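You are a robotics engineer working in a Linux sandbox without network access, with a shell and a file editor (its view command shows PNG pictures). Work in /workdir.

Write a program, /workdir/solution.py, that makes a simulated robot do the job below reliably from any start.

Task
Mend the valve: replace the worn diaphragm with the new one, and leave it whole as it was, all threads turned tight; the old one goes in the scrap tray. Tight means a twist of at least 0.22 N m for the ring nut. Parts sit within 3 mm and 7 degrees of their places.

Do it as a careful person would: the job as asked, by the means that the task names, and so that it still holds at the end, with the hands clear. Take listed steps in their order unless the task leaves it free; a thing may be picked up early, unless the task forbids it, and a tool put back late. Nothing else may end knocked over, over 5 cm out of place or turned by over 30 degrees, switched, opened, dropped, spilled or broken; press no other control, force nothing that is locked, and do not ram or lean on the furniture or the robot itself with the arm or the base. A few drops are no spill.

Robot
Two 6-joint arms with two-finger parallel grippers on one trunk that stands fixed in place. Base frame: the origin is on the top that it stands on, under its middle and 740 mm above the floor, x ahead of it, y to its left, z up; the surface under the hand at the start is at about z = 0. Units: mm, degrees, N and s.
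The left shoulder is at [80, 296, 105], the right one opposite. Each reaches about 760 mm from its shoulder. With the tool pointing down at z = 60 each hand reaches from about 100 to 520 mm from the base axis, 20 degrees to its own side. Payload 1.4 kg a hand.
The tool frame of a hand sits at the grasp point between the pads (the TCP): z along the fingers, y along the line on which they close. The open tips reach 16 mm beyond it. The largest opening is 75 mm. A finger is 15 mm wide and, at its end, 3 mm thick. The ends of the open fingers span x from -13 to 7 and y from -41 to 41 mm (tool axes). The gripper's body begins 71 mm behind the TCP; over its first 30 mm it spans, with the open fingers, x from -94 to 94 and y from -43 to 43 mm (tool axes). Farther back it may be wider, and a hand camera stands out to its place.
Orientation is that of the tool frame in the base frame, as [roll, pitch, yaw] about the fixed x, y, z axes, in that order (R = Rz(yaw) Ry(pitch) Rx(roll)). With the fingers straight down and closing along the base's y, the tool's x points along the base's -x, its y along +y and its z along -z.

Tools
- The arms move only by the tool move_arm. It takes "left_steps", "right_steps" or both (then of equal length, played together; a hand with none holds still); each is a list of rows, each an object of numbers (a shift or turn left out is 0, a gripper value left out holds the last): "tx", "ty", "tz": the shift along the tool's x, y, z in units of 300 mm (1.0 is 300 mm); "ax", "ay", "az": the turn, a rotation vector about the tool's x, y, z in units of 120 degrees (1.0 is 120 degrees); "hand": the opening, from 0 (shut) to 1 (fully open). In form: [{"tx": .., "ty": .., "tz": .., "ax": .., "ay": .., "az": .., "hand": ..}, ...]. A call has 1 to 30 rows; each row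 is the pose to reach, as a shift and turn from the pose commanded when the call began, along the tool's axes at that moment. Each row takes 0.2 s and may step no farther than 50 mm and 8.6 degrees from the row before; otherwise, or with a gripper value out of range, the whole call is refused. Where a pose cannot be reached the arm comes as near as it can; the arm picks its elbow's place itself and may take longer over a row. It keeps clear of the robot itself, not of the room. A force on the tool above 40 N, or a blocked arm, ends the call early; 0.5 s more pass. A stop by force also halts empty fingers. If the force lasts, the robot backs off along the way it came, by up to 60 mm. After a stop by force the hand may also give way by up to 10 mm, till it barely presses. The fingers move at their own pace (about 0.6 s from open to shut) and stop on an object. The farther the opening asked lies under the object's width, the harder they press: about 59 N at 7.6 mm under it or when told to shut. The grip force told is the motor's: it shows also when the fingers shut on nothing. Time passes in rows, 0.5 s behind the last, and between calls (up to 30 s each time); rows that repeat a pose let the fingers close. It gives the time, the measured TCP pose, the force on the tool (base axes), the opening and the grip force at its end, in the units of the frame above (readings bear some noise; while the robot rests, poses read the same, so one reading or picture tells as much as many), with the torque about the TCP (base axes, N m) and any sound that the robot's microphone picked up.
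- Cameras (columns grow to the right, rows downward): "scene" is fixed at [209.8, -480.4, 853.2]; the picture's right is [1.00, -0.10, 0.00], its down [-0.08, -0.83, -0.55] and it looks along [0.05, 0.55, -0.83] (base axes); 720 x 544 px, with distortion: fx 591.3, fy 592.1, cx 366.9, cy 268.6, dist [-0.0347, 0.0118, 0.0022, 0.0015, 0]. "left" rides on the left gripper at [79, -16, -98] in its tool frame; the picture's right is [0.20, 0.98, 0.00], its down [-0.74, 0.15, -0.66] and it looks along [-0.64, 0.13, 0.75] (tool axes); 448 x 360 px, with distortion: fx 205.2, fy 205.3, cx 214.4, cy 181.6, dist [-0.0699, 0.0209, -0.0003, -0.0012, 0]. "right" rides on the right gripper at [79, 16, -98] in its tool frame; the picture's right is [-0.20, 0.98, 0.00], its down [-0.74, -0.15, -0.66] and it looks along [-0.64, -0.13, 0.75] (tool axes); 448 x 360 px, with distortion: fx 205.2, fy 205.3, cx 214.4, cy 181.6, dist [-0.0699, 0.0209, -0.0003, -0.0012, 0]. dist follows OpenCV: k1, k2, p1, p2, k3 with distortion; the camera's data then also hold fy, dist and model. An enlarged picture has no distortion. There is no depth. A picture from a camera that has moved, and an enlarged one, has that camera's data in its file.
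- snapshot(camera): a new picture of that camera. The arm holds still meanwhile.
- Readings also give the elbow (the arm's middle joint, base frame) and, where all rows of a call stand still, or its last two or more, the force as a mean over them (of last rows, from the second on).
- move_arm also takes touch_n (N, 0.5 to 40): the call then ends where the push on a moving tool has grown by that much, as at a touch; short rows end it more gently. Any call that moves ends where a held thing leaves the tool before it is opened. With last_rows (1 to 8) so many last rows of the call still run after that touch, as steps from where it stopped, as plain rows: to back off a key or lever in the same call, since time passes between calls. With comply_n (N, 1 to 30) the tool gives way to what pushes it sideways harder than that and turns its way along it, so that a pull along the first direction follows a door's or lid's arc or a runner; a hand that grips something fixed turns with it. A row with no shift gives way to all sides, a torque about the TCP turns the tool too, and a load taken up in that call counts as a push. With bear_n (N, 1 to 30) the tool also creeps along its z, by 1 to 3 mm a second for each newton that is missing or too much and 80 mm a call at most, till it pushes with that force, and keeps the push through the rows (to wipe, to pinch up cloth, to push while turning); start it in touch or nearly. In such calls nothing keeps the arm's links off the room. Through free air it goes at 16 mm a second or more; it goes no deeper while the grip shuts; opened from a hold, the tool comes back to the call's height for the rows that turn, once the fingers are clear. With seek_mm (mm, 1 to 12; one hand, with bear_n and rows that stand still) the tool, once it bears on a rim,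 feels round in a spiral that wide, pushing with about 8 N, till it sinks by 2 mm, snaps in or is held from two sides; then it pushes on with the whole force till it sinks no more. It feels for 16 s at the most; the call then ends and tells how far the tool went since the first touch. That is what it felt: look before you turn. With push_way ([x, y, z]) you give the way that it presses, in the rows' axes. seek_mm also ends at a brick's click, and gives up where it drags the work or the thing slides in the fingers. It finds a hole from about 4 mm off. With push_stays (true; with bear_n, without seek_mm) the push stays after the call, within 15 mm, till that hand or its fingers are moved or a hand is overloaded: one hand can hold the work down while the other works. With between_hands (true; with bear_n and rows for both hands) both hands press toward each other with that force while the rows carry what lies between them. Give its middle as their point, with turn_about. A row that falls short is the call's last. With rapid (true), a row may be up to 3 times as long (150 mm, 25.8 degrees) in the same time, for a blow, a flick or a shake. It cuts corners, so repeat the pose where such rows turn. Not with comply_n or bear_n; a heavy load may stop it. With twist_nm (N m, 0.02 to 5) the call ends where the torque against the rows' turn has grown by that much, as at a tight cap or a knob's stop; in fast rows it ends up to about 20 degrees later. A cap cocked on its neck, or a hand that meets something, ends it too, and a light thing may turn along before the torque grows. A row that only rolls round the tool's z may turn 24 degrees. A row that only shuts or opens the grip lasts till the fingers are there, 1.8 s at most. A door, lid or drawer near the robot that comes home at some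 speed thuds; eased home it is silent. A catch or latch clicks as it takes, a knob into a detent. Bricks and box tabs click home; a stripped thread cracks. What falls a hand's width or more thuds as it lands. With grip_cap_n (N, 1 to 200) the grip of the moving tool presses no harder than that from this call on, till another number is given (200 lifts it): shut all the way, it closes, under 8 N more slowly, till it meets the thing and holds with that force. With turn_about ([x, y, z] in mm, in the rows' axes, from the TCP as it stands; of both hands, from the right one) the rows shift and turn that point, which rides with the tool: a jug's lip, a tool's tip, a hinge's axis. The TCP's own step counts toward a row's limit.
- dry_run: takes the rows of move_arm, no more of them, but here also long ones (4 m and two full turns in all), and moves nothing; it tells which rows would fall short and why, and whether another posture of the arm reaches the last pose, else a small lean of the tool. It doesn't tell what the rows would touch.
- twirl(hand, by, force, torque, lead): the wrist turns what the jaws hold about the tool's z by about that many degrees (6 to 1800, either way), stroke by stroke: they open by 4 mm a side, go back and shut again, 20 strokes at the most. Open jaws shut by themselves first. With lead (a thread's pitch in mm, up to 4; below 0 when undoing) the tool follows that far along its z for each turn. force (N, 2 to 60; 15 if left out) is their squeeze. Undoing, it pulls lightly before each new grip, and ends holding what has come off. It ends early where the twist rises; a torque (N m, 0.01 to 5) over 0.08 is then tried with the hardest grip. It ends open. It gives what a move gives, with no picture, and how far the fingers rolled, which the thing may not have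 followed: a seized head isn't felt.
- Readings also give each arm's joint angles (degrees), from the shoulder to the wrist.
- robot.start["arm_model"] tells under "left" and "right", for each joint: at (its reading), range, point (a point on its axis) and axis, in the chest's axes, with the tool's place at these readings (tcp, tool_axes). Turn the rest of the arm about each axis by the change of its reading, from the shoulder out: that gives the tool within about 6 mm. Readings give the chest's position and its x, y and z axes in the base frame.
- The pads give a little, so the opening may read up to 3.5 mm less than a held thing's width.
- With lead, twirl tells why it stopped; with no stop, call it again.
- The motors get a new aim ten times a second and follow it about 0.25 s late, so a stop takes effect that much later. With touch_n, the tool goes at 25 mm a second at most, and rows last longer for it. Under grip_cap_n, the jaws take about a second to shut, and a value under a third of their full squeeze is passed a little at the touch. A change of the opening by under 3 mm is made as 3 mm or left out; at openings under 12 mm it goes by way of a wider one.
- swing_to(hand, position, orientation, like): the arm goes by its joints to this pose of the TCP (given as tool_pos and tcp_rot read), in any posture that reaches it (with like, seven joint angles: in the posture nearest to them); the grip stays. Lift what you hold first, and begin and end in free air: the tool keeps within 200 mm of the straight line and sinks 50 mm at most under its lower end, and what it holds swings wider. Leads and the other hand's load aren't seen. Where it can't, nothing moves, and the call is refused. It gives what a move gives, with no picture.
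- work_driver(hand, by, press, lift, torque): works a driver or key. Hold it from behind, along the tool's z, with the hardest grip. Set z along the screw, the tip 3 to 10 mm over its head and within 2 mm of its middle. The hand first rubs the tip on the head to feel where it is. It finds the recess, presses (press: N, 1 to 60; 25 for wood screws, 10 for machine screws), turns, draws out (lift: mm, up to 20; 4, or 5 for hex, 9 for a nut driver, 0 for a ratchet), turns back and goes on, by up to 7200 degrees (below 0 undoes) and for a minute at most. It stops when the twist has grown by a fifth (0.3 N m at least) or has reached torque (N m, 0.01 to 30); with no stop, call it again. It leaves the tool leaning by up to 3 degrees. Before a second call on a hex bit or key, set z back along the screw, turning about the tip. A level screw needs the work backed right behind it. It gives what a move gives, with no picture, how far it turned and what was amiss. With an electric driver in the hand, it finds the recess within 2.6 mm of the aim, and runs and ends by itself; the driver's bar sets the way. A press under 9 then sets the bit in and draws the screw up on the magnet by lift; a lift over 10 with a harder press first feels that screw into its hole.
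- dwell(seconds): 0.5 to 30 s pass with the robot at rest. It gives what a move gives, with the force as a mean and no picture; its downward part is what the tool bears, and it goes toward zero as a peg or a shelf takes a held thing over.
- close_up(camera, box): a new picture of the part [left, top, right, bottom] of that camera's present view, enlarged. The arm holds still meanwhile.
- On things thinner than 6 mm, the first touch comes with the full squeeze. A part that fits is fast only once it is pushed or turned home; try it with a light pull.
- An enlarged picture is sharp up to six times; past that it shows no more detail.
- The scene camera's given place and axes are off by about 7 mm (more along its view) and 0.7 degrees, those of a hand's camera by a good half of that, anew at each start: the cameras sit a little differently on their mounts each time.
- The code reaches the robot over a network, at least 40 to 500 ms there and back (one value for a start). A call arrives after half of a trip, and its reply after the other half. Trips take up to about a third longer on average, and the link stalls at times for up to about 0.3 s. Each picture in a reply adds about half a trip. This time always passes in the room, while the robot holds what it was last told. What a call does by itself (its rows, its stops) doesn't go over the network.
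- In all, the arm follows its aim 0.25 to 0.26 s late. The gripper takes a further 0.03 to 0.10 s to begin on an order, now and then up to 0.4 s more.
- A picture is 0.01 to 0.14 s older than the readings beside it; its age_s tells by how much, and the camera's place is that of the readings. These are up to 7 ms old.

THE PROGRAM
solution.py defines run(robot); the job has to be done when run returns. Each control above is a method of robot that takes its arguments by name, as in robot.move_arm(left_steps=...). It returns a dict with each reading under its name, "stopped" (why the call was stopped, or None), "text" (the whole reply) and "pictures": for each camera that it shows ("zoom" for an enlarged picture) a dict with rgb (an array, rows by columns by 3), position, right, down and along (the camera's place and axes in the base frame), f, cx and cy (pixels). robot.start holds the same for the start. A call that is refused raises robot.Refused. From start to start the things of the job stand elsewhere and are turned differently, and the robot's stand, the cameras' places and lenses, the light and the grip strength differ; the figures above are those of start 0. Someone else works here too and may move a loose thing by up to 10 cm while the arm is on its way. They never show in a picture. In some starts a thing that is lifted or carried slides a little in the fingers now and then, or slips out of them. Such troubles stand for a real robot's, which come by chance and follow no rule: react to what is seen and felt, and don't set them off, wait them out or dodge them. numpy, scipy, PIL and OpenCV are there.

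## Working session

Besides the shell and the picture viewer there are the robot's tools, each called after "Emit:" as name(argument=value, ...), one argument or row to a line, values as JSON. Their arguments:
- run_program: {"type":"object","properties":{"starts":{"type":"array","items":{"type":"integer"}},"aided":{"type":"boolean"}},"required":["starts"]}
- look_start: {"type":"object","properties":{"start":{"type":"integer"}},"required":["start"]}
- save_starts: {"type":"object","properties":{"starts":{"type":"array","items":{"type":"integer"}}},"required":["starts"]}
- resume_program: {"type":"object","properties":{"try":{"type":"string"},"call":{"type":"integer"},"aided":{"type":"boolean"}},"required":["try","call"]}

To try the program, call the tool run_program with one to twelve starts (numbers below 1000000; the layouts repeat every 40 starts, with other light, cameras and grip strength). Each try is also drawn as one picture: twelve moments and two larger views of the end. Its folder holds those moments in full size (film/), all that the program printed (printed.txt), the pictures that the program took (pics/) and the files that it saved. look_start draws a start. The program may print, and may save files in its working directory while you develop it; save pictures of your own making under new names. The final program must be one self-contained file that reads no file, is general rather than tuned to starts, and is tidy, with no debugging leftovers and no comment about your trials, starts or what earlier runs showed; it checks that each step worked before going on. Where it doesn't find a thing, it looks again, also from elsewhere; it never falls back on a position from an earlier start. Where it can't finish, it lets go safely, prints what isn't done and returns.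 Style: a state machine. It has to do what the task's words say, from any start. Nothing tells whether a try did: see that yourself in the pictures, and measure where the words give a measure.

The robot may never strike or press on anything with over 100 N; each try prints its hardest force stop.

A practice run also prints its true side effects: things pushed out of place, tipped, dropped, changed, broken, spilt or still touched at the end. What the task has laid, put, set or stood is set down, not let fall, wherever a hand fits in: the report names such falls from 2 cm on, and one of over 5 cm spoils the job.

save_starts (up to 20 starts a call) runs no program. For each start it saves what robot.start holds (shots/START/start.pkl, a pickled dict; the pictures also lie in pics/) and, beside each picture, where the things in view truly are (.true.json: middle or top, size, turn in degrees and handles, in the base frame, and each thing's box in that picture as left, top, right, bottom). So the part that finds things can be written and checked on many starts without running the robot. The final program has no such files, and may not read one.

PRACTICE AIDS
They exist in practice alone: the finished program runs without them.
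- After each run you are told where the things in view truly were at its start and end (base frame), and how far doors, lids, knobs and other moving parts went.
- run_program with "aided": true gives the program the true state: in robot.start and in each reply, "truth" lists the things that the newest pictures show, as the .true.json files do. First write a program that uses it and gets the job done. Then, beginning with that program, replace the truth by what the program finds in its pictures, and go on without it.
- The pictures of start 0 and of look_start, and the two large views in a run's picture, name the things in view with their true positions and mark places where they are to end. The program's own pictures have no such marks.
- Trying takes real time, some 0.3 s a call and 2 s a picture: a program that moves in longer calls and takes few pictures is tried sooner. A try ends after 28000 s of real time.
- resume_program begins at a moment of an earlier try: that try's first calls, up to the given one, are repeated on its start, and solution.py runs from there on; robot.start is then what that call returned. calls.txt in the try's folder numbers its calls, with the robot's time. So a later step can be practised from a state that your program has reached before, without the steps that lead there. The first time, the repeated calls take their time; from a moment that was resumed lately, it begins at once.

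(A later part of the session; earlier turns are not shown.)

Emit:
run_program(
  starts=[488,528,568,452,453,454,455,456,457,458,459,460],
  aided=true,
)

```text
start 488: the program ran to its end; ended at 809 s after 508 calls; force stops 0; side effects: none; picture: runs/083_start488/film.png
truly, at the start (base frame, mm): new diaphragm middle [191.0, 74.0, 13.0], turned -155.0 degrees; air cylinder middle [310.0, 0.0, 107.0], turned -90.0 degrees; ring nut middle [310.0, 0.0, 72.0], turned -90.0 degrees; scrap tray top [248.0, -173.0, 4.0], turned -171.0 degrees; scrap tray middle [248.0, -173.0, 16.0], turned -171.0 degrees; leaflet middle [536.0, -65.0, 133.0], turned -110.0 degrees
truly, at the end (base frame, mm): air cylinder middle [310.0, 0.0, 107.0], turned -94.0 degrees; ring nut middle [310.0, 0.0, 72.0], turned 1.0 degrees; scrap tray middle [248.0, -173.0, 16.0], turned -171.0 degrees

start 528: the program ran to its end; ended at 656 s after 546 calls; force stops 0; side effects: none; picture: runs/083_start528/film.png
truly, at the start (base frame, mm): new diaphragm middle [191.0, 74.0, 13.0], turned -155.0 degrees; air cylinder middle [310.0, 0.0, 107.0], turned -90.0 degrees; ring nut middle [310.0, 0.0, 72.0], turned -90.0 degrees; scrap tray top [248.0, -173.0, 4.0], turned -171.0 degrees; scrap tray middle [248.0, -173.0, 16.0], turned -171.0 degrees; leaflet middle [536.0, -65.0, 133.0], turned -110.0 degrees
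truly, at the end (base frame, mm): air cylinder middle [310.0, 0.0, 107.0], turned -84.0 degrees; ring nut middle [310.0, 0.0, 72.0], turned -1.0 degrees; worn diaphragm middle [250.0, -176.0, 17.0], turned -108.0 degrees; scrap tray top [248.0, -173.0, 4.0], turned -171.0 degrees; scrap tray middle [248.0, -173.0, 16.0], turned -171.0 degrees

start 568: the program ran to its end; ended at 417 s after 315 calls; force stops 0; side effects: none; picture: runs/083_start568/film.png
truly, at the start (base frame, mm): new diaphragm middle [191.0, 74.0, 13.0], turned -155.0 degrees; air cylinder middle [310.0, 0.0, 107.0], turned -90.0 degrees; ring nut middle [310.0, 0.0, 72.0], turned -90.0 degrees; scrap tray top [248.0, -173.0, 4.0], turned -171.0 degrees; scrap tray middle [248.0, -173.0, 16.0], turned -171.0 degrees; leaflet middle [536.0, -65.0, 133.0], turned -110.0 degrees
truly, at the end (base frame, mm): new diaphragm middle [311.0, 0.0, 75.0], turned -154.0 degrees; valve piston middle [311.0, 1.0, 91.0], turned -89.0 degrees; return spring middle [311.0, 0.0, 112.0], turned -89.0 degrees; air cylinder middle [243.0, -10.0, 37.0], turned -86.0 degrees; ring nut middle [243.0, -10.0, 13.0], turned 3.0 degrees; scrap tray middle [248.0, -173.0, 16.0], turned -171.0 degrees
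#235 Trouble: the right arm was stopped: its hold is lost
#250 Trouble: the air cylinder has left the fingers
#266 Trouble: the air cylinder has left the fingers
#285 Trouble: the air cylinder has left the fingers
#304 Trouble: the air cylinder has left the fingers
#315 Not done: air cylinder fitted; ring nut tight; hands clear

start 452: the program ran to its end; ended at 840 s after 727 calls; force stops 0; side effects: none; picture: runs/083_start452/film.png
truly, at the start (base frame, mm): new diaphragm middle [187.0, 65.0, 13.0], turned -123.0 degrees; air cylinder middle [310.0, 200.0, 107.0], turned -90.0 degrees; ring nut middle [310.0, 200.0, 72.0], turned -90.0 degrees; scrap tray top [370.0, -130.0, 4.0], turned -90.0 degrees; leaflet middle [588.0, 258.0, 133.0], turned -92.0 degrees; scrap tray middle [370.0, -130.0, 16.0], turned -90.0 degrees
truly, at the end (base frame, mm): air cylinder middle [310.0, 200.0, 107.0], turned -82.0 degrees; ring nut middle [310.0, 200.0, 72.0], turned -68.0 degrees

start 453: the program ran to its end; ended at 634 s after 403 calls; force stops 0; side effects: none; picture: runs/083_start453/film.png
truly, at the start (base frame, mm): new diaphragm middle [190.0, -147.0, 13.0], turned 153.0 degrees; air cylinder middle [310.0, -200.0, 107.0], turned -90.0 degrees; ring nut middle [310.0, -200.0, 72.0], turned -90.0 degrees; leaflet middle [543.0, -218.0, 133.0], turned -70.0 degrees; scrap tray middle [255.0, -334.0, 16.0], turned 151.0 degrees
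truly, at the end (base frame, mm): air cylinder middle [310.0, -200.0, 107.0], turned -77.0 degrees; ring nut middle [310.0, -200.0, 72.0], turned -12.0 degrees; worn diaphragm middle [255.0, -336.0, 17.0], turned -163.0 degrees; scrap tray middle [255.0, -334.0, 16.0], turned 151.0 degrees; leaflet middle [543.0, -218.0, 133.0], turned -70.0 degrees

start 454: the program ran to its end; ended at 759 s after 473 calls; force stops 0; side effects: none; picture: runs/083_start454/film.png
truly, at the start (base frame, mm): new diaphragm middle [139.0, -24.0, 13.0], turned 77.0 degrees; air cylinder middle [310.0, 100.0, 107.0], turned -90.0 degrees; ring nut middle [310.0, 100.0, 72.0], turned -90.0 degrees; scrap tray top [372.0, -62.0, 4.0], turned -97.0 degrees; leaflet middle [584.0, 187.0, 133.0], turned -80.0 degrees; scrap tray middle [372.0, -62.0, 16.0], turned -97.0 degrees
truly, at the end (base frame, mm): air cylinder middle [310.0, 100.0, 107.0], turned -98.0 degrees; ring nut middle [310.0, 100.0, 72.0], turned -2.0 degrees; worn diaphragm middle [373.0, -65.0, 17.0], turned -100.0 degrees; scrap tray top [372.0, -62.0, 4.0], turned -97.0 degrees

start 455: the program ran to its end; ended at 669 s after 481 calls; force stops 0; side effects: none; picture: runs/083_start455/film.png
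truly, at the start (base frame, mm): new diaphragm middle [214.0, -334.0, 13.0], turned 165.0 degrees; air cylinder middle [260.0, -200.0, 107.0], turned -90.0 degrees; ring nut middle [260.0, -200.0, 72.0], turned -90.0 degrees; scrap tray top [347.0, -311.0, 4.0], turned 116.0 degrees; scrap tray middle [347.0, -311.0, 16.0], turned 116.0 degrees; leaflet middle [537.0, -104.0, 133.0], turned -90.0 degrees
truly, at the end (base frame, mm): air cylinder middle [260.0, -200.0, 107.0], turned -93.0 degrees; ring nut middle [260.0, -200.0, 72.0], turned -8.0 degrees; worn diaphragm middle [351.0, -313.0, 17.0], turned -120.0 degrees; scrap tray top [347.0, -311.0, 4.0], turned 116.0 degrees; scrap tray middle [347.0, -311.0, 16.0], turned 116.0 degrees
#122 Trouble: the air cylinder is held back

start 456: the program ran to its end; ended at 744 s after 488 calls; force stops 0; side effects: none; picture: runs/083_start456/film.png
truly, at the start (base frame, mm): new diaphragm middle [362.0, -119.0, 13.0], turned 140.0 degrees; air cylinder middle [310.0, 100.0, 107.0], turned -90.0 degrees; ring nut middle [310.0, 100.0, 72.0], turned -90.0 degrees; scrap tray top [240.0, -98.0, 4.0], turned -37.0 degrees; leaflet middle [612.0, 174.0, 133.0], turned -105.0 degrees; scrap tray middle [240.0, -98.0, 16.0], turned -37.0 degrees
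truly, at the end (base frame, mm): air cylinder middle [310.0, 100.0, 107.0], turned -90.0 degrees; ring nut middle [310.0, 100.0, 72.0], turned -1.0 degrees; worn diaphragm middle [238.0, -102.0, 17.0], turned -116.0 degrees; scrap tray top [240.0, -98.0, 4.0], turned -37.0 degrees; scrap tray middle [240.0, -98.0, 16.0], turned -37.0 degrees

start 457: the program ran to its end; ended at 883 s after 579 calls; force stops 0; side effects: none; picture: runs/083_start457/film.png
truly, at the start (base frame, mm): new diaphragm middle [330.0, -396.0, 13.0], turned -110.0 degrees; air cylinder middle [260.0, -200.0, 107.0], turned -90.0 degrees; ring nut middle [260.0, -200.0, 72.0], turned -90.0 degrees; scrap tray top [320.0, -530.0, 4.0], turned -90.0 degrees; scrap tray middle [320.0, -530.0, 16.0], turned -90.0 degrees; leaflet middle [582.0, -280.0, 133.0], turned -94.0 degrees
truly, at the end (base frame, mm): air cylinder middle [260.0, -200.0, 107.0], turned -91.0 degrees; ring nut middle [260.0, -200.0, 72.0], turned -26.0 degrees; worn diaphragm middle [320.0, -531.0, 17.0], turned -156.0 degrees; scrap tray top [320.0, -530.0, 4.0], turned -90.0 degrees; scrap tray middle [320.0, -530.0, 16.0], turned -90.0 degrees
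#123 Trouble: the air cylinder has left the fingers

start 458: the program ran to its end; ended at 579 s after 464 calls; force stops 0; side effects: none; picture: runs/083_start458/film.png
truly, at the start (base frame, mm): new diaphragm middle [309.0, -377.0, 13.0], turned 23.0 degrees; air cylinder middle [260.0, -200.0, 107.0], turned -90.0 degrees; ring nut middle [260.0, -200.0, 72.0], turned -90.0 degrees; scrap tray top [196.0, -395.0, 4.0], turned -97.0 degrees; scrap tray middle [196.0, -395.0, 16.0], turned -97.0 degrees; leaflet middle [544.0, -205.0, 133.0], turned -83.0 degrees
truly, at the end (base frame, mm): air cylinder middle [260.0, -200.0, 107.0], turned -93.0 degrees; ring nut middle [260.0, -200.0, 72.0], turned -1.0 degrees; worn diaphragm middle [194.0, -395.0, 17.0], turned -94.0 degrees; scrap tray top [196.0, -395.0, 4.0], turned -97.0 degrees; scrap tray middle [196.0, -395.0, 16.0], turned -97.0 degrees

start 459: the program ran to its end; ended at 851 s after 622 calls; force stops 0; side effects: none; picture: runs/083_start459/film.png
truly, at the start (base frame, mm): new diaphragm middle [277.0, -453.0, 13.0], turned 163.0 degrees; air cylinder middle [310.0, -150.0, 107.0], turned -90.0 degrees; ring nut middle [310.0, -150.0, 72.0], turned -90.0 degrees; scrap tray top [393.0, -253.0, 4.0], turned -109.0 degrees; scrap tray middle [393.0, -253.0, 16.0], turned -109.0 degrees; leaflet middle [635.0, -159.0, 133.0], turned -91.0 degrees
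truly, at the end (base frame, mm): air cylinder middle [310.0, -150.0, 107.0], turned -92.0 degrees; ring nut middle [310.0, -150.0, 72.0], turned -1.0 degrees; worn diaphragm middle [395.0, -254.0, 17.0], turned -114.0 degrees; scrap tray top [393.0, -253.0, 4.0], turned -109.0 degrees; scrap tray middle [393.0, -253.0, 16.0], turned -109.0 degrees

start 460: the program ran to its end; ended at 643 s after 540 calls; force stops 0; side effects: none; picture: runs/083_start460/film.png
truly, at the start (base frame, mm): new diaphragm middle [336.0, 57.0, 13.0], turned 48.0 degrees; air cylinder middle [310.0, 200.0, 107.0], turned -90.0 degrees; ring nut middle [310.0, 200.0, 72.0], turned -90.0 degrees; scrap tray top [370.0, -130.0, 4.0], turned -90.0 degrees; scrap tray middle [370.0, -130.0, 16.0], turned -90.0 degrees; leaflet middle [598.0, 80.0, 133.0], turned -92.0 degrees
truly, at the end (base frame, mm): air cylinder middle [310.0, 200.0, 107.0], turned -91.0 degrees; ring nut middle [310.0, 200.0, 72.0], turned -3.0 degrees; worn diaphragm middle [371.0, -134.0, 17.0], turned -121.0 degrees; scrap tray top [370.0, -130.0, 4.0], turned -90.0 degrees; scrap tray middle [370.0, -130.0, 16.0], turned -90.0 degrees
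```

```bash
cd /workdir; grep -n "=== STATE" runs/083_start568/log.txt | cut -c1-170; awk '/=== STATE FIT_CYLINDER/{f=1} f' runs/083_start568/log.txt | cut -c1-250 | head -90
```

```text
1:=== STATE SURVEY call 0 real -0 error [('left', array([0., 0., 0., 0., 0., 0.])), ('right', array([0., 0., 0., 0., 0., 0.]))]
61:=== STATE UNDO_NUT call 27 real 87 error [('right', array([ 0. ,  0. , -3.2, -2.2,  3.4, -0. ])), ('left', array([-0. , -0. ,  2.3,  2.8, -3.1,  0. ]))]
162:=== STATE LIFT_CYLINDER call 103 real 294 error [('right', array([ 0.5, -7.5, -3.7, -2.3,  3.2,  0.3])), ('left', array([-0. , -0. ,  2.3,  2.8, -3.1,  0. ]))]
209:=== STATE LIFT_PISTON call 122 real 358 error [('right', array([-0. , -4.8, -6.5, -2.5,  3.4,  0.3])), ('left', array([-0. , -0. ,  2.3,  2.8, -3.1,  0. ]))]
246:=== STATE SCRAP_DIAPHRAGM call 139 real 416 error [('right', array([ 0.8, -5. , -6.5, -2.3,  4. ,  0.2])), ('left', array([-0. , -0. ,  2.3,  2.8, -3.1,  0. ]))]
280:=== STATE FIT_DIAPHRAGM call 159 real 459 error [('right', array([ 0.9, -7.5, -6.5, -2.3,  3.9, -0. ])), ('left', array([-0. , -0. ,  2.3,  2.8, -3.1,  0. ]))]
329:=== STATE FIT_PISTON call 189 real 512 error [('right', array([ 0.2, -5.4, -6.6, -2.4,  3.5,  0.2])), ('left', array([-0. , -0. ,  2.3,  2.8, -3.1,  0. ]))]
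396:=== STATE CHECK_SPRING call 220 real 585 error [('right', array([ 0.1, -4.7, -6.5, -2.4,  3.4,  0.3])), ('left', array([-0. , -0. ,  2.3,  2.8, -3.1,  0. ]))]
401:=== STATE FIT_CYLINDER call 224 real 590 error [('right', array([-0. , -5.8, -6. , -2.2,  3.4,  0.1])), ('left', array([-0. , -0. ,  2.3,  2.8, -3.1,  0. ]))]
427:=== STATE FIT_CYLINDER call 240 real 625 error [('right', array([-0. , -5.8, -6. , -2.2,  3.4,  0.1])), ('left', array([-0. , -0. ,  2.3,  2.8, -3.1,  0. ]))]
449:=== STATE FIT_CYLINDER call 256 real 657 error [('right', array([-0. , -5.8, -6. , -2.2,  3.4,  0.1])), ('left', array([-0. , -0. ,  2.3,  2.8, -3.1,  0. ]))]
469:=== STATE FIT_CYLINDER call 272 real 693 error [('right', array([-0. , -5.8, -6. , -2.2,  3.4,  0.1])), ('left', array([-0. , -0. ,  2.3,  2.8, -3.1,  0. ]))]
493:=== STATE FIT_CYLINDER call 291 real 742 error [('right', array([-0. , -5.8, -6. , -2.2,  3.4,  0.1])), ('left', array([-0. , -0. ,  2.3,  2.8, -3.1,  0. ]))]
=== STATE FIT_CYLINDER call 224 real 590 error [('right', array([-0. , -5.8, -6. , -2.2,  3.4,  0.1])), ('left', array([-0. , -0. ,  2.3,  2.8, -3.1,  0. ]))]
#226 [310] r go<cross<travel n8 : at [183.1 -33.  116. ] lag [-3.4  0.7  4.6  0.1 -0.5  0.7] F [3.7, 3.2, 1.5] M [-0.03, 0.03, 0.0] w 66.2 g 0.1  
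#227 [311] r go<cross<travel n1 : at [181.2 -32.  111.9] lag [-1.4 -0.3  2.4  0.1 -0.5  0.4] F [1.7, 1.6, 0.7] M [-0.06, 0.03, 0.0] w 66.2 g 0.2  
     fit 87 measure  n 169 inl 0.92 x [ 0.62 -0.55  0.41  0.42  0.37  0.  ] sd [0.43 0.12 0.68 0.32 0.78 0.01]
#229 [315] r go<pick<fetch n13 {'touch_n': 15}: at [180.3 -29.9  55.4] lag [ 0.3 -2.  -2.7 -0.7 -0.   0.2] F [-1.0, -1.7, 2.2] M [-0.06, 0.05, -0.01] w 66.2 g 0.1  
     fit 88 measure  n 208 inl 0.94 x [-0.94  1.17  0.28 -0.05  0.    0.  ] sd [0.24 0.09 0.24 0.23 0.68 0.01]
#231 [316] r shift<pick<fetch n3 {'touch_n': 15}: at [179.  -32.9  40.8] lag [ 0.4 -1.8 -2.2 -0.6 -0.1  0.2] F [-0.2, 0.9, 1.2] M [-0.05, 0.09, -0.04] w 66.2 g 0.1  
#232 [319] r grip<pick<fetch n1 {'grip_cap_n': 25}: at [179.9 -33.5  38.4] lag [-0.5 -1.2  0.2 -0.5  0.1  0.1] F [0.7, 1.2, 1.4] M [-0.06, -0.02, 0.0] w 36.4 g 22.6  
        TRUTH air cylinder ([185.0, -41.0, 60.0], 2) -76.0
        TRUTH ring nut ([185.0, -41.0, 25.0], 2) 15.0
#233 [320] r shift<pick<fetch n5 : at [178.2 -36.7  61.3] lag [ 1.2  2.   9.3  0.8 -0.5 -0.1] F [0.6, -0.1, -3.8] M [0.11, -0.02, 0.03] w 36.4 g 23.3  
     fit 89 check_hold  n 155 inl 0.70 x [ 1.21  0.06  0.41  0.29 -1.56  0.  ] sd [0.44 0.17 0.45 0.52 1.4  0.01]
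     fit 90 check_hold  n 151 inl 0.72 x [ 0.72  0.12  2.46  0.06 -3.46  0.  ] sd [0.58 0.17 0.48 0.49 1.73 0.01]
     fit 91 check_hold  n 154 inl 0.72 x [ 0.65  0.11 11.32  0.06 -3.15 -0.  ] sd [0.55 0.18 0.46 0.49 1.67 0.01]
     fit 92 check_hold  n 155 inl 0.12 x [ 0.04  0.06  1.67  0.   -0.08  0.  ] sd [0.91 0.33 1.78 0.82 4.15 0.01]
     fit 93 check_hold  n 137 inl 0.10 x [ 0.01 -0.01 -0.44  0.04  0.06 -0.  ] sd [0.97 0.4  1.85 0.86 3.82 0.01]
     fit 94 check_hold  n 155 inl 0.73 x [ 1.14  0.07  0.21  0.15 -2.74  0.  ] sd [0.68 0.19 0.51 0.55 2.03 0.01]
     note hold [0.72] [ 1.75  0.16  0.42  0.29 -1.56  0.  ] 0 12
        TRUTH air cylinder ([245.0, -22.0, 38.0], 1) -90.0
        TRUTH ring nut ([245.0, -22.0, 13.0], 9) 0.0
#235 [324] r go<cross<travel n12 : at [249.3 -12.  175.6] lag [57.1 14.  12.5 -0.9  0.3 -6.4] F [0.8, 0.1, 1.4] M [0.01, -0.01, 0.01] w 0.7 g 0.2 STOP stopped in row 8 (right hand): the held thing left the tool; the commanded pose is now the measured
Trouble: the right arm was stopped: its hold is lost
#237 [325] r open<free_hand<free_hands n1 : at [249.8 -12.3 175.4] lag [ 2.3  1.   0.8 -0.1  0.1 -0.8] F [0.1, 0.1, -0.2] M [-0.02, 0.01, 0.01] w 14.8 g 0.1  
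#238 [326] r shift<free_hand<free_hands n1 : at [249.8 -12.4 175.5] lag [ 2.3  1.1  0.7 -0.1  0.1 -0.9] F [0.1, 0.2, -0.3] M [-0.04, -0.02, -0.01] w 14.8 g 0.1  
#239 [327] l open<free_hand<free_hands n1 : at [182.2 443.3 190.4] lag [ 0.   2.4 -0.4 -0.2  0.  -0.1] F [-0.5, -0.6, 0.4] M [0.02, 0.0, 0.06] w 74.9 g 0.0  
#240 [328] l shift<free_hand<free_hands n1 : at [182.2 443.3 190.4] lag [ 0.   2.4 -0.4 -0.2  0.  -0.1] F [-0.6, 0.6, 0.0] M [0.0, 0.0, 0.03] w 74.9 g 0.1  
=== STATE FIT_CYLINDER call 240 real 625 error [('right', array([-0. , -5.8, -6. , -2.2,  3.4,  0.1])), ('left', array([-0. , -0. ,  2.3,  2.8, -3.1,  0. ]))]
     fit 95 spot  n 268 inl 0.63 x [ 4.96  2.41 -2.36  2.88 -4.89 -0.  ] sd [1.32 0.9  1.41 0.35 0.56 0.01]
     spot scene air cylinder [255. -25.  -0.] -> (array([262.3, -21.2,  -2.2]), 5.7, 0) score 0.63
#244 [331] r go<cross<travel n8 : at [254.8 -24.9 129.1] lag [ 2.1  1.6  2.9  0.7 -0.7 -0.9] F [3.3, 2.8, 2.7] M [-0.07, 0.07, 0.06] w 65.5 g 0.0  
#245 [332] r go<cross<travel n1 : at [254.8 -23.5 109.8] lag [ 2.1  0.2  1.8  0.2 -0.5 -0.9] F [4.0, 4.6, 2.2] M [-0.11, 0.12, 0.1] w 65.5 g 0.1  
     fit 96 measure  n 191 inl 0.80 x [-17.24   9.54   7.03  -1.09   0.31   0.  ] sd [0.3  0.13 0.5  0.29 0.62 0.01]
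#247 [335] r go<pick<fetch n12 {'touch_n': 15}: at [238.4 -13.6  60.2] lag [ 0.7 -0.4 -4.6 -0.7  0.3 -0.7] F [1.3, 0.8, 1.9] M [-0.12, 0.08, 0.11] w 65.5 g 0.0  
     fit 97 measure  n 210 inl 0.65 x [-1.84  0.74 -1.04 -0.17 -0.44 -0.  ] sd [0.35 0.12 0.44 0.37 0.98 0.01]
#249 [337] r shift<pick<fetch n4 {'touch_n': 15}: at [236.8 -14.2  42.3] lag [ 0.7  0.2 -2.8 -0.6  0.2 -0.7] F [0.2, -0.6, 1.4] M [-0.05, 0.09, 0.06] w 65.5 g 0.1  
        TRUTH air cylinder ([244.0, -18.0, 38.0], 2) -87.0
        TRUTH ring nut ([245.0, -18.0, 14.0], 9) 2.0
#250 [339] r grip<pick<fetch n1 {'grip_cap_n': 25}: at [237.7 -13.9  40.4] lag [-0.2 -0.1 -0.9 -0.6  0.3 -0.6] F [-1.4, -2.1, 1.1] M [0.1, 0.07, 0.03] w 43.2 g 21.1  
Trouble: the air cylinder has left the fingers
#252 [340] r shift<glide<free_hand n1 {'touch_n': 12}: at [237.3 -13.7  40.4] lag [ 0.2 -0.3 -3.4 -0.6  0.4 -0.6] F [1.4, 1.9, 3.4] M [-0.04, 0.13, 0.06] w 43.2 g 20.8  
        TRUTH air cylinder ([244.0, -17.0, 38.0], 2) -88.0
        TRUTH ring nut ([244.0, -17.0, 13.0], 9) 2.0
#253 [341] r open<free_hand<free_hands n1 : at [237.9 -14.2  40.1] lag [-0.4  0.2 -2.7 -0.6  0.3 -0.5] F [0.6, -0.4, 1.7] M [-0.1, 0.02, -0.01] w 57.2 g 0.2  
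        TRUTH air cylinder ([244.0, -18.0, 38.0], 1) -88.0
        TRUTH ring nut ([244.0, -18.0, 13.0], 9) 2.0
#254 [344] r shift<free_hand<free_hands n11 : at [238.2 -15.5 161.6] lag [-0.7  1.5  5.7 -0.  -0.  -0.6] F [1.3, -2.8, -2.8] M [0.06, -0.03, 0.03] w 57.2 g 0.1  
#255 [345] l open<free_hand<free_hands n1 : at [182.2 443.3 190.4] lag [ 0.   2.4 -0.4 -0.2  0.  -0.1] F [-0.3, -0.4, -0.5] M [0.02, -0.02, 0.02] w 74.9 g 0.1  
#256 [346] l shift<free_hand<free_hands n1 : at [182.2 443.3 190.4] lag [ 0.   2.4 -0.4 -0.2  0.  -0.1] F [0.6, 0.4, 0.0] M [0.0, 0.02, -0.03] w 74.9 g 0.1  
=== STATE FIT_CYLINDER call 256 real 657 error [('right', array([-0. , -5.8, -6. , -2.2,  3.4,  0.1])), ('left', array([-0. , -0. ,  2.3,  2.8, -3.1,  0. ]))]
     fit 98 spot  n 268 inl 0.63 x [ 5.22  3.29 -2.58  2.85 -4.57 -0.  ] sd [1.3  0.9  1.4  0.35 0.57 0.01]
     spot scene air cylinder [254. -22.  -0.] -> (array([261.6, -17.1,  -2.5]), 5.4, 0) score 0.63
#260 [348] r go<cross<travel n4 : at [254.  -18.3 134.5] lag [ 2.4 -0.9 -4.1 -0.5  0.3 -0.4] F [-0.3, 1.3, 1.4] M [-0.04, 0.0, -0.08] w 66.2 g 0.1  
#261 [349] r go<cross<travel n2 : at [255.6 -18.7 115.3] lag [ 0.7 -0.6 -3.9 -0.7  0.5 -0.3] F [-0.4, 1.9, 2.3] M [-0.09, 0.04, -0.08] w 66.2 g 0.1  
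     fit 99 measure  n 190 inl 0.78 x [-16.22   8.45   6.45  -0.93   0.23   0.  ] sd [0.32 0.13 0.52 0.3  0.64 0.01]
#263 [353] r go<pick<fetch n13 {'touch_n': 15}: at [239.6 -10.5  57. ] lag [ 0.  -0.5 -2.1 -0.8  0.1 -0.8] F [1.6, -0.9, 2.7] M [-0.06, 0.11, 0.07] w 66.2 g 0.0  
     fit 100 measure  n 213 inl 0.62 x [-2.75  1.76 -0.23 -0.21 -0.39  0.  ] sd [0.34 0.13 0.44 0.36 0.94 0.01]
#265 [355] r shift<pick<fetch n3 {'touch_n': 15}: at [236.8  -9.5  42.8] lag [ 0.  -0.7 -2.3 -0.7 -0.  -0.7] F [1.1, 0.4, 2.1] M [-0.04, 0.09, 0.11] w 66.2 g 0.1  
        TRUTH air cylinder ([243.0, -14.0, 38.0], 2) -87.0
        TRUTH ring nut ([243.0, -13.0, 14.0], 8) 2.0
#266 [357] r grip<pick<fetch n1 {'grip_cap_n': 25}: at [237.   -9.3  41.3] lag [-0.2 -1.  -0.8 -0.5  0.3 -0.4] F [0.1, -0.7, 3.0] M [-0.01, 0.01, 0.02] w 42.8 g 22.3  
Trouble: the air cylinder has left the fingers
#268 [358] r shift<glide<free_hand n1 {'touch_n': 12}: at [237.   -9.1  41.2] lag [-0.2 -1.1 -3.3 -0.5  0.3 -0.5] F [0.0, -2.3, 3.7] M [-0.03, 0.09, 0.03] w 42.8 g 22.0  
        TRUTH air cylinder ([243.0, -13.0, 37.0], 1) -87.0
        TRUTH ring nut ([243.0, -14.0, 13.0], 9) 3.0
#269 [359] r open<free_hand<free_hands n1 : at [237.6  -9.5  41.3] lag [-0.8 -0.7 -2.9 -0.6  0.3 -0.4] F [-0.5, -0.7, 1.6] M [-0.04, 0.03, -0.02] w 56.9 g 0.1  
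#270 [362] r shift<free_hand<free_hands n11 : at [237.6 -12.  159.6] lag [-0.7  1.9  7.6  0.3 -0.2 -0.6] F [0.3, -1.1, -1.8] M [0.03, 0.03, 0.04] w 56.9 g 0.0  
#271 [362] l open<free_hand<free_hands n1 : at [182.2 443.3 190.4] lag [ 0.   2.4 -0.4 -0.2  0.  -0.1] F [-0.6, -0.5, -0.1] M [0.02, -0.03, 0.02] w 74.9 g 0.1  
#272 [363] l shift<free_hand<free_hands n1 : at [182.2 443.3 190.4] lag [ 0.   2.4 -0.4 -0.2  0.  -0.1] F [-0.2, 0.6, 0.6] M [0.0, 0.05, 0.05] w 74.9 g 0.0  
=== STATE FIT_CYLINDER call 272 real 693 error [('right', array([-0. , -5.8, -6. , -2.2,  3.4,  0.1])), ('left', array([-0. , -0. ,  2.3,  2.8, -3.1,  0. ]))]
     fit 101 spot  n 268 inl 0.60 x [ 3.62  2.85 -1.17  2.04 -3.5  -0.  ] sd [1.31 0.91 1.43 0.45 0.67 0.01]
     spot scene air cylinder [254. -18.  -0.] -> (array([259. , -13.9,  -1.1]), 4.1, 0) score 0.60
#276 [366] r go<cross<travel n8 : at [ 155.8 -132.8  191.9] lag [-0.6 -2.3 -1.9 -0.6  0.4 -0.2] F [0.0, 3.8, 2.8] M [0.03, -0.1, -0.09] w 56.9 g 0.0  
     fit 102 spot  n 182 inl 0.77 x [ 0.43  4.11 -0.15  2.96 -1.93  0.  ] sd [0.57 0.85 0.98 0.76 0.75 0.01]
     spot right air cylinder [245. -12.  -0.] -> (array([245.8,  -6.4,  -0.1]), 3.5, 0) score 0.77
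#279 [370] r go<cross<travel n9 : at [240.2 -12.9 124.3] lag [ 1.8  4.2 -1.8  0.4 -0.4 -0.7] F [-2.9, -5.5, -2.9] M [-0.07, 0.05, 0.01] w 65.9 g 0.1  
#280 [371] r go<cross<travel n1 : at [242.6  -7.1 120.4] lag [-0.6 -1.6 -6.6 -0.6  0.2 -0.7] F [0.8, 0.3, 1.5] M [-0.09, 0.07, 0.05] w 65.9 g 0.1  
     fit 103 measure  n 177 inl 0.78 x [-5.29  3.47  3.19 -1.22 -1.56  0.  ] sd [0.42 0.16 0.66 0.35 0.82 0.01]
#282 [374] r go<pick<fetch n13 {'touch_n': 15}: at [236.4  -3.1  57.1] lag [ 0.1 -2.2 -2.1 -0.5  0.2 -0.6] F [2.4, 1.8, 1.5] M [-0.03, 0.06, 0.08] w 65.9 g 0.0  
     fit 104 measure  n 210 inl 0.61 x [-1.52  0.17  0.74 -0.12 -0.45  0.  ] sd [0.45 0.14 0.64 0.35 0.99 0.01]
#284 [376] r shift<pick<fetch n3 {'touch_n': 15}: at [234.2  -5.6  43.6] lag [ 0.6 -2.2 -2.  -0.5  0.1 -0.6] F [0.6, 0.3, 2.4] M [-0.05, 0.09, 0.04] w 65.9 g 0.1  
        TRUTH air cylinder ([243.0, -10.0, 38.0], 2) -86.0
        TRUTH ring nut ([243.0, -9.0, 14.0], 7) 3.0
#285 [381] r grip<pick<fetch n1 {'grip_cap_n': 25}: at [234.3  -5.9  42. ] lag [ 0.5 -1.9 -0.4 -0.6  0.3 -0.4] F [0.1, 1.2, 3.3] M [-0.03, 0.05, 0.02] w 42.8 g 22.7  
Trouble: the air cylinder has left the fingers
#287 [382] r shift<glide<free_hand n1 {'touch_n': 12}: at [234.3  -5.9  41.9] lag [ 0.5 -1.9 -4.  -0.6  0.3 -0.4] F [-0.3, 1.9, 3.8] M [-0.15, 0.09, 0.04] w 42.8 g 22.7  
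        TRUTH air cylinder ([243.0, -9.0, 37.0], 1) -86.0
        TRUTH ring nut ([243.0, -9.0, 13.0], 8) 4.0
#288 [383] r open<free_hand<free_hands n1 : at [234.8  -5.9  40.2] lag [-0.2 -1.3 -1.  -0.5  0.1 -0.3] F [-0.5, -0.3, 2.3] M [-0.07, 0.05, 0.01] w 56.9 g 0.0  
        TRUTH ring nut ([243.0, -10.0, 13.0], 8) 4.0
#289 [386] r shift<free_hand<free_hands n11 : at [234.1  -6.7 159.8] lag [ 0.5 -0.5  9.2  0.2 -0.2 -0.6] F [-0.1, -1.9, -3.0] M [0.06, 0.0, 0.07] w 56.9 g 0.1  
```

```bash
cd /workdir; python3 tl.py 083
```

```text
083_start452 stop(-0.15@-67) n38[1 1 2 3 0 0 4 6 14 23 28 36 45] ramp 0.02 TIGHT(0.55@-67) / -.48? -.40? -.47? -.44? -.34 .12 .05 / .41? .21 .54? .49? .03 / .15 .58? .05 / .12 .56? .43 -.41? -.36? -.32? -.07 / .42 .64? -.07 / -.19? .25 .25 .24 .21 .28 .22 / -.25 .31 .00 / .12 .70? .49? -.47? -.52? -.41? -.40 n42[2 1 2 3 11 17 28 36 42 37 20 16 43] ramp 0.12 TIGHT(0.53@-68)
083_start453 stop(-0.27@-67) n44[5 -1 -5 6 16 16 29 36 36 16 10 14 43] ramp 0.12 TIGHT(0.53@-72) / -.58? .21 .09 / -.06 n18[1 1 5 6 13 16 24 31 3 31 36 26 67] ramp 0.13 TIGHT(0.77@-12)
083_start454 stop(-0.06@-2) n40[8 13 19 -1 2 -3 2 17 40 -1 7 1 51] ramp 0.04 TIGHT(0.61@-10) / -.06 / -.31 .06 / -.20 -.24 -.30 -.30 -.12 .01 / .12 .07 / -.06 n37[1 14 16 4 28 3 1 32 4 30 25 30 63] ramp 0.10 TIGHT(0.73@-2)
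083_start455 stop(-0.25@-67) n38[0 0 1 -2 1 -5 2 4 8 19 28 31 43] ramp -0.01 TIGHT(0.52@-69) / -.28? .21? .03? / -.60? .24 .25 .04 / .08 n18[-2 4 6 9 1 16 20 -1 28 35 32 39 64] ramp 0.10 TIGHT(0.73@-9)
083_start456 stop(-0.3@3) n39[3 2 6 9 7 2 2 4 28 20 37 6 55] ramp 0.05 TIGHT(0.63@-1) / .09 / -.14 -.45 -.51 .41 .41 .32 -.04 / .16 .03 / -.02 n38[3 5 7 7 12 28 4 28 34 37 39 35 70] ramp 0.12 TIGHT(0.78@-1)
083_start457 stop(-0.23@-75) n43[-1 0 1 2 1 1 11 13 22 31 37 42 51] ramp 0.03 TIGHT(0.61@-89) / -.63 -.65 -.38 -.41 -.35 -.26 .13 / -.20 -.47 -.40 .13 .04 / .32 -.20 -.11 -.09 / .05 n17[0 7 10 12 16 1 18 27 18 37 35 18 45] ramp 0.11 TIGHT(0.55@-26)
083_start458 stop(-0.29@-58) n43[3 1 0 4 6 19 26 28 34 27 26 40 45] ramp 0.11 TIGHT(0.54@-63) / -.65? .34 .31 .36? .09 / -.49 -.15 -.06 / .18 .06 / -.05 n18[-4 -3 3 10 0 15 18 9 29 32 38 36 49] ramp 0.09 TIGHT(0.58@-1)
083_start459 stop(-0.3@-61) n38[1 0 1 0 -1 2 -1 5 9 16 24 38 44] ramp 0.00 TIGHT(0.55@-62) / -.54 .41? .13 .33 .10 / -.44 -.54? -.53 -.57 -.68 -.33 .43? / .52? -.10 / .57? .23 -.05 / -.20 .61 -.03 / -.12 .28 .17 .43 .36 .33 -.00 / .16 .40? .26 .27 -.39 -.33 -.21 / .05 n18[4 -3 0 11 11 14 3 1 1 3 32 34 47] ramp 0.08 TIGHT(0.58@-1)
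083_start460 stop(-0.13@-52) n42[0 0 -2 3 -1 3 -3 9 20 22 28 36 47] ramp 0.00 TIGHT(0.58@-65) / -.18 -.23 -.41 -.46 -.26 .02 / .55? -.34? -.39? .19 .07 / .27 .44 .13 .12 -.04 / -.18 .17 .12 .12 .04 / -.05 n18[2 -1 1 8 18 18 19 26 3 40 38 41 44] ramp 0.13 TIGHT(0.55@-3)
083_start488 stop(-0.2@-55) n41[-3 0 -3 0 -2 6 12 24 22 28 31 17 44] ramp 0.03 TIGHT(0.56@-60) / .10 / -.37? .50? .39? -.33 -.53? -.55? -.40? / .08 / -.48? .69? .72? .58? -.04 / -.09 n21[11 11 15 22 26 19 32 5 37 40 27 17 51] ramp 0.23 TIGHT(0.63@1)
083_start528 stop(-0.16@-1) n41[1 9 4 1 3 0 1 -2 26 25 19 26 44] ramp 0.02 TIGHT(0.54@-1) / .30 -.66? -.65? .26 .26 .14 .06 / .21 .55 .64 .32 .29 .03 / -.05 n41[1 9 19 4 28 36 33 41 26 27 17 38 57] ramp 0.24 TIGHT(0.67@-1)
083_start568 Trouble: the right arm was stopped: its hold is lost Trouble: the air cylinder has left the fingers Trouble: the air cylinder has left the fingers Trouble: the air cylinder has left the fingers Trouble: the air cylinder has left the fingers Not done: air cylinder fitted; ring nut tight; hands clear
```

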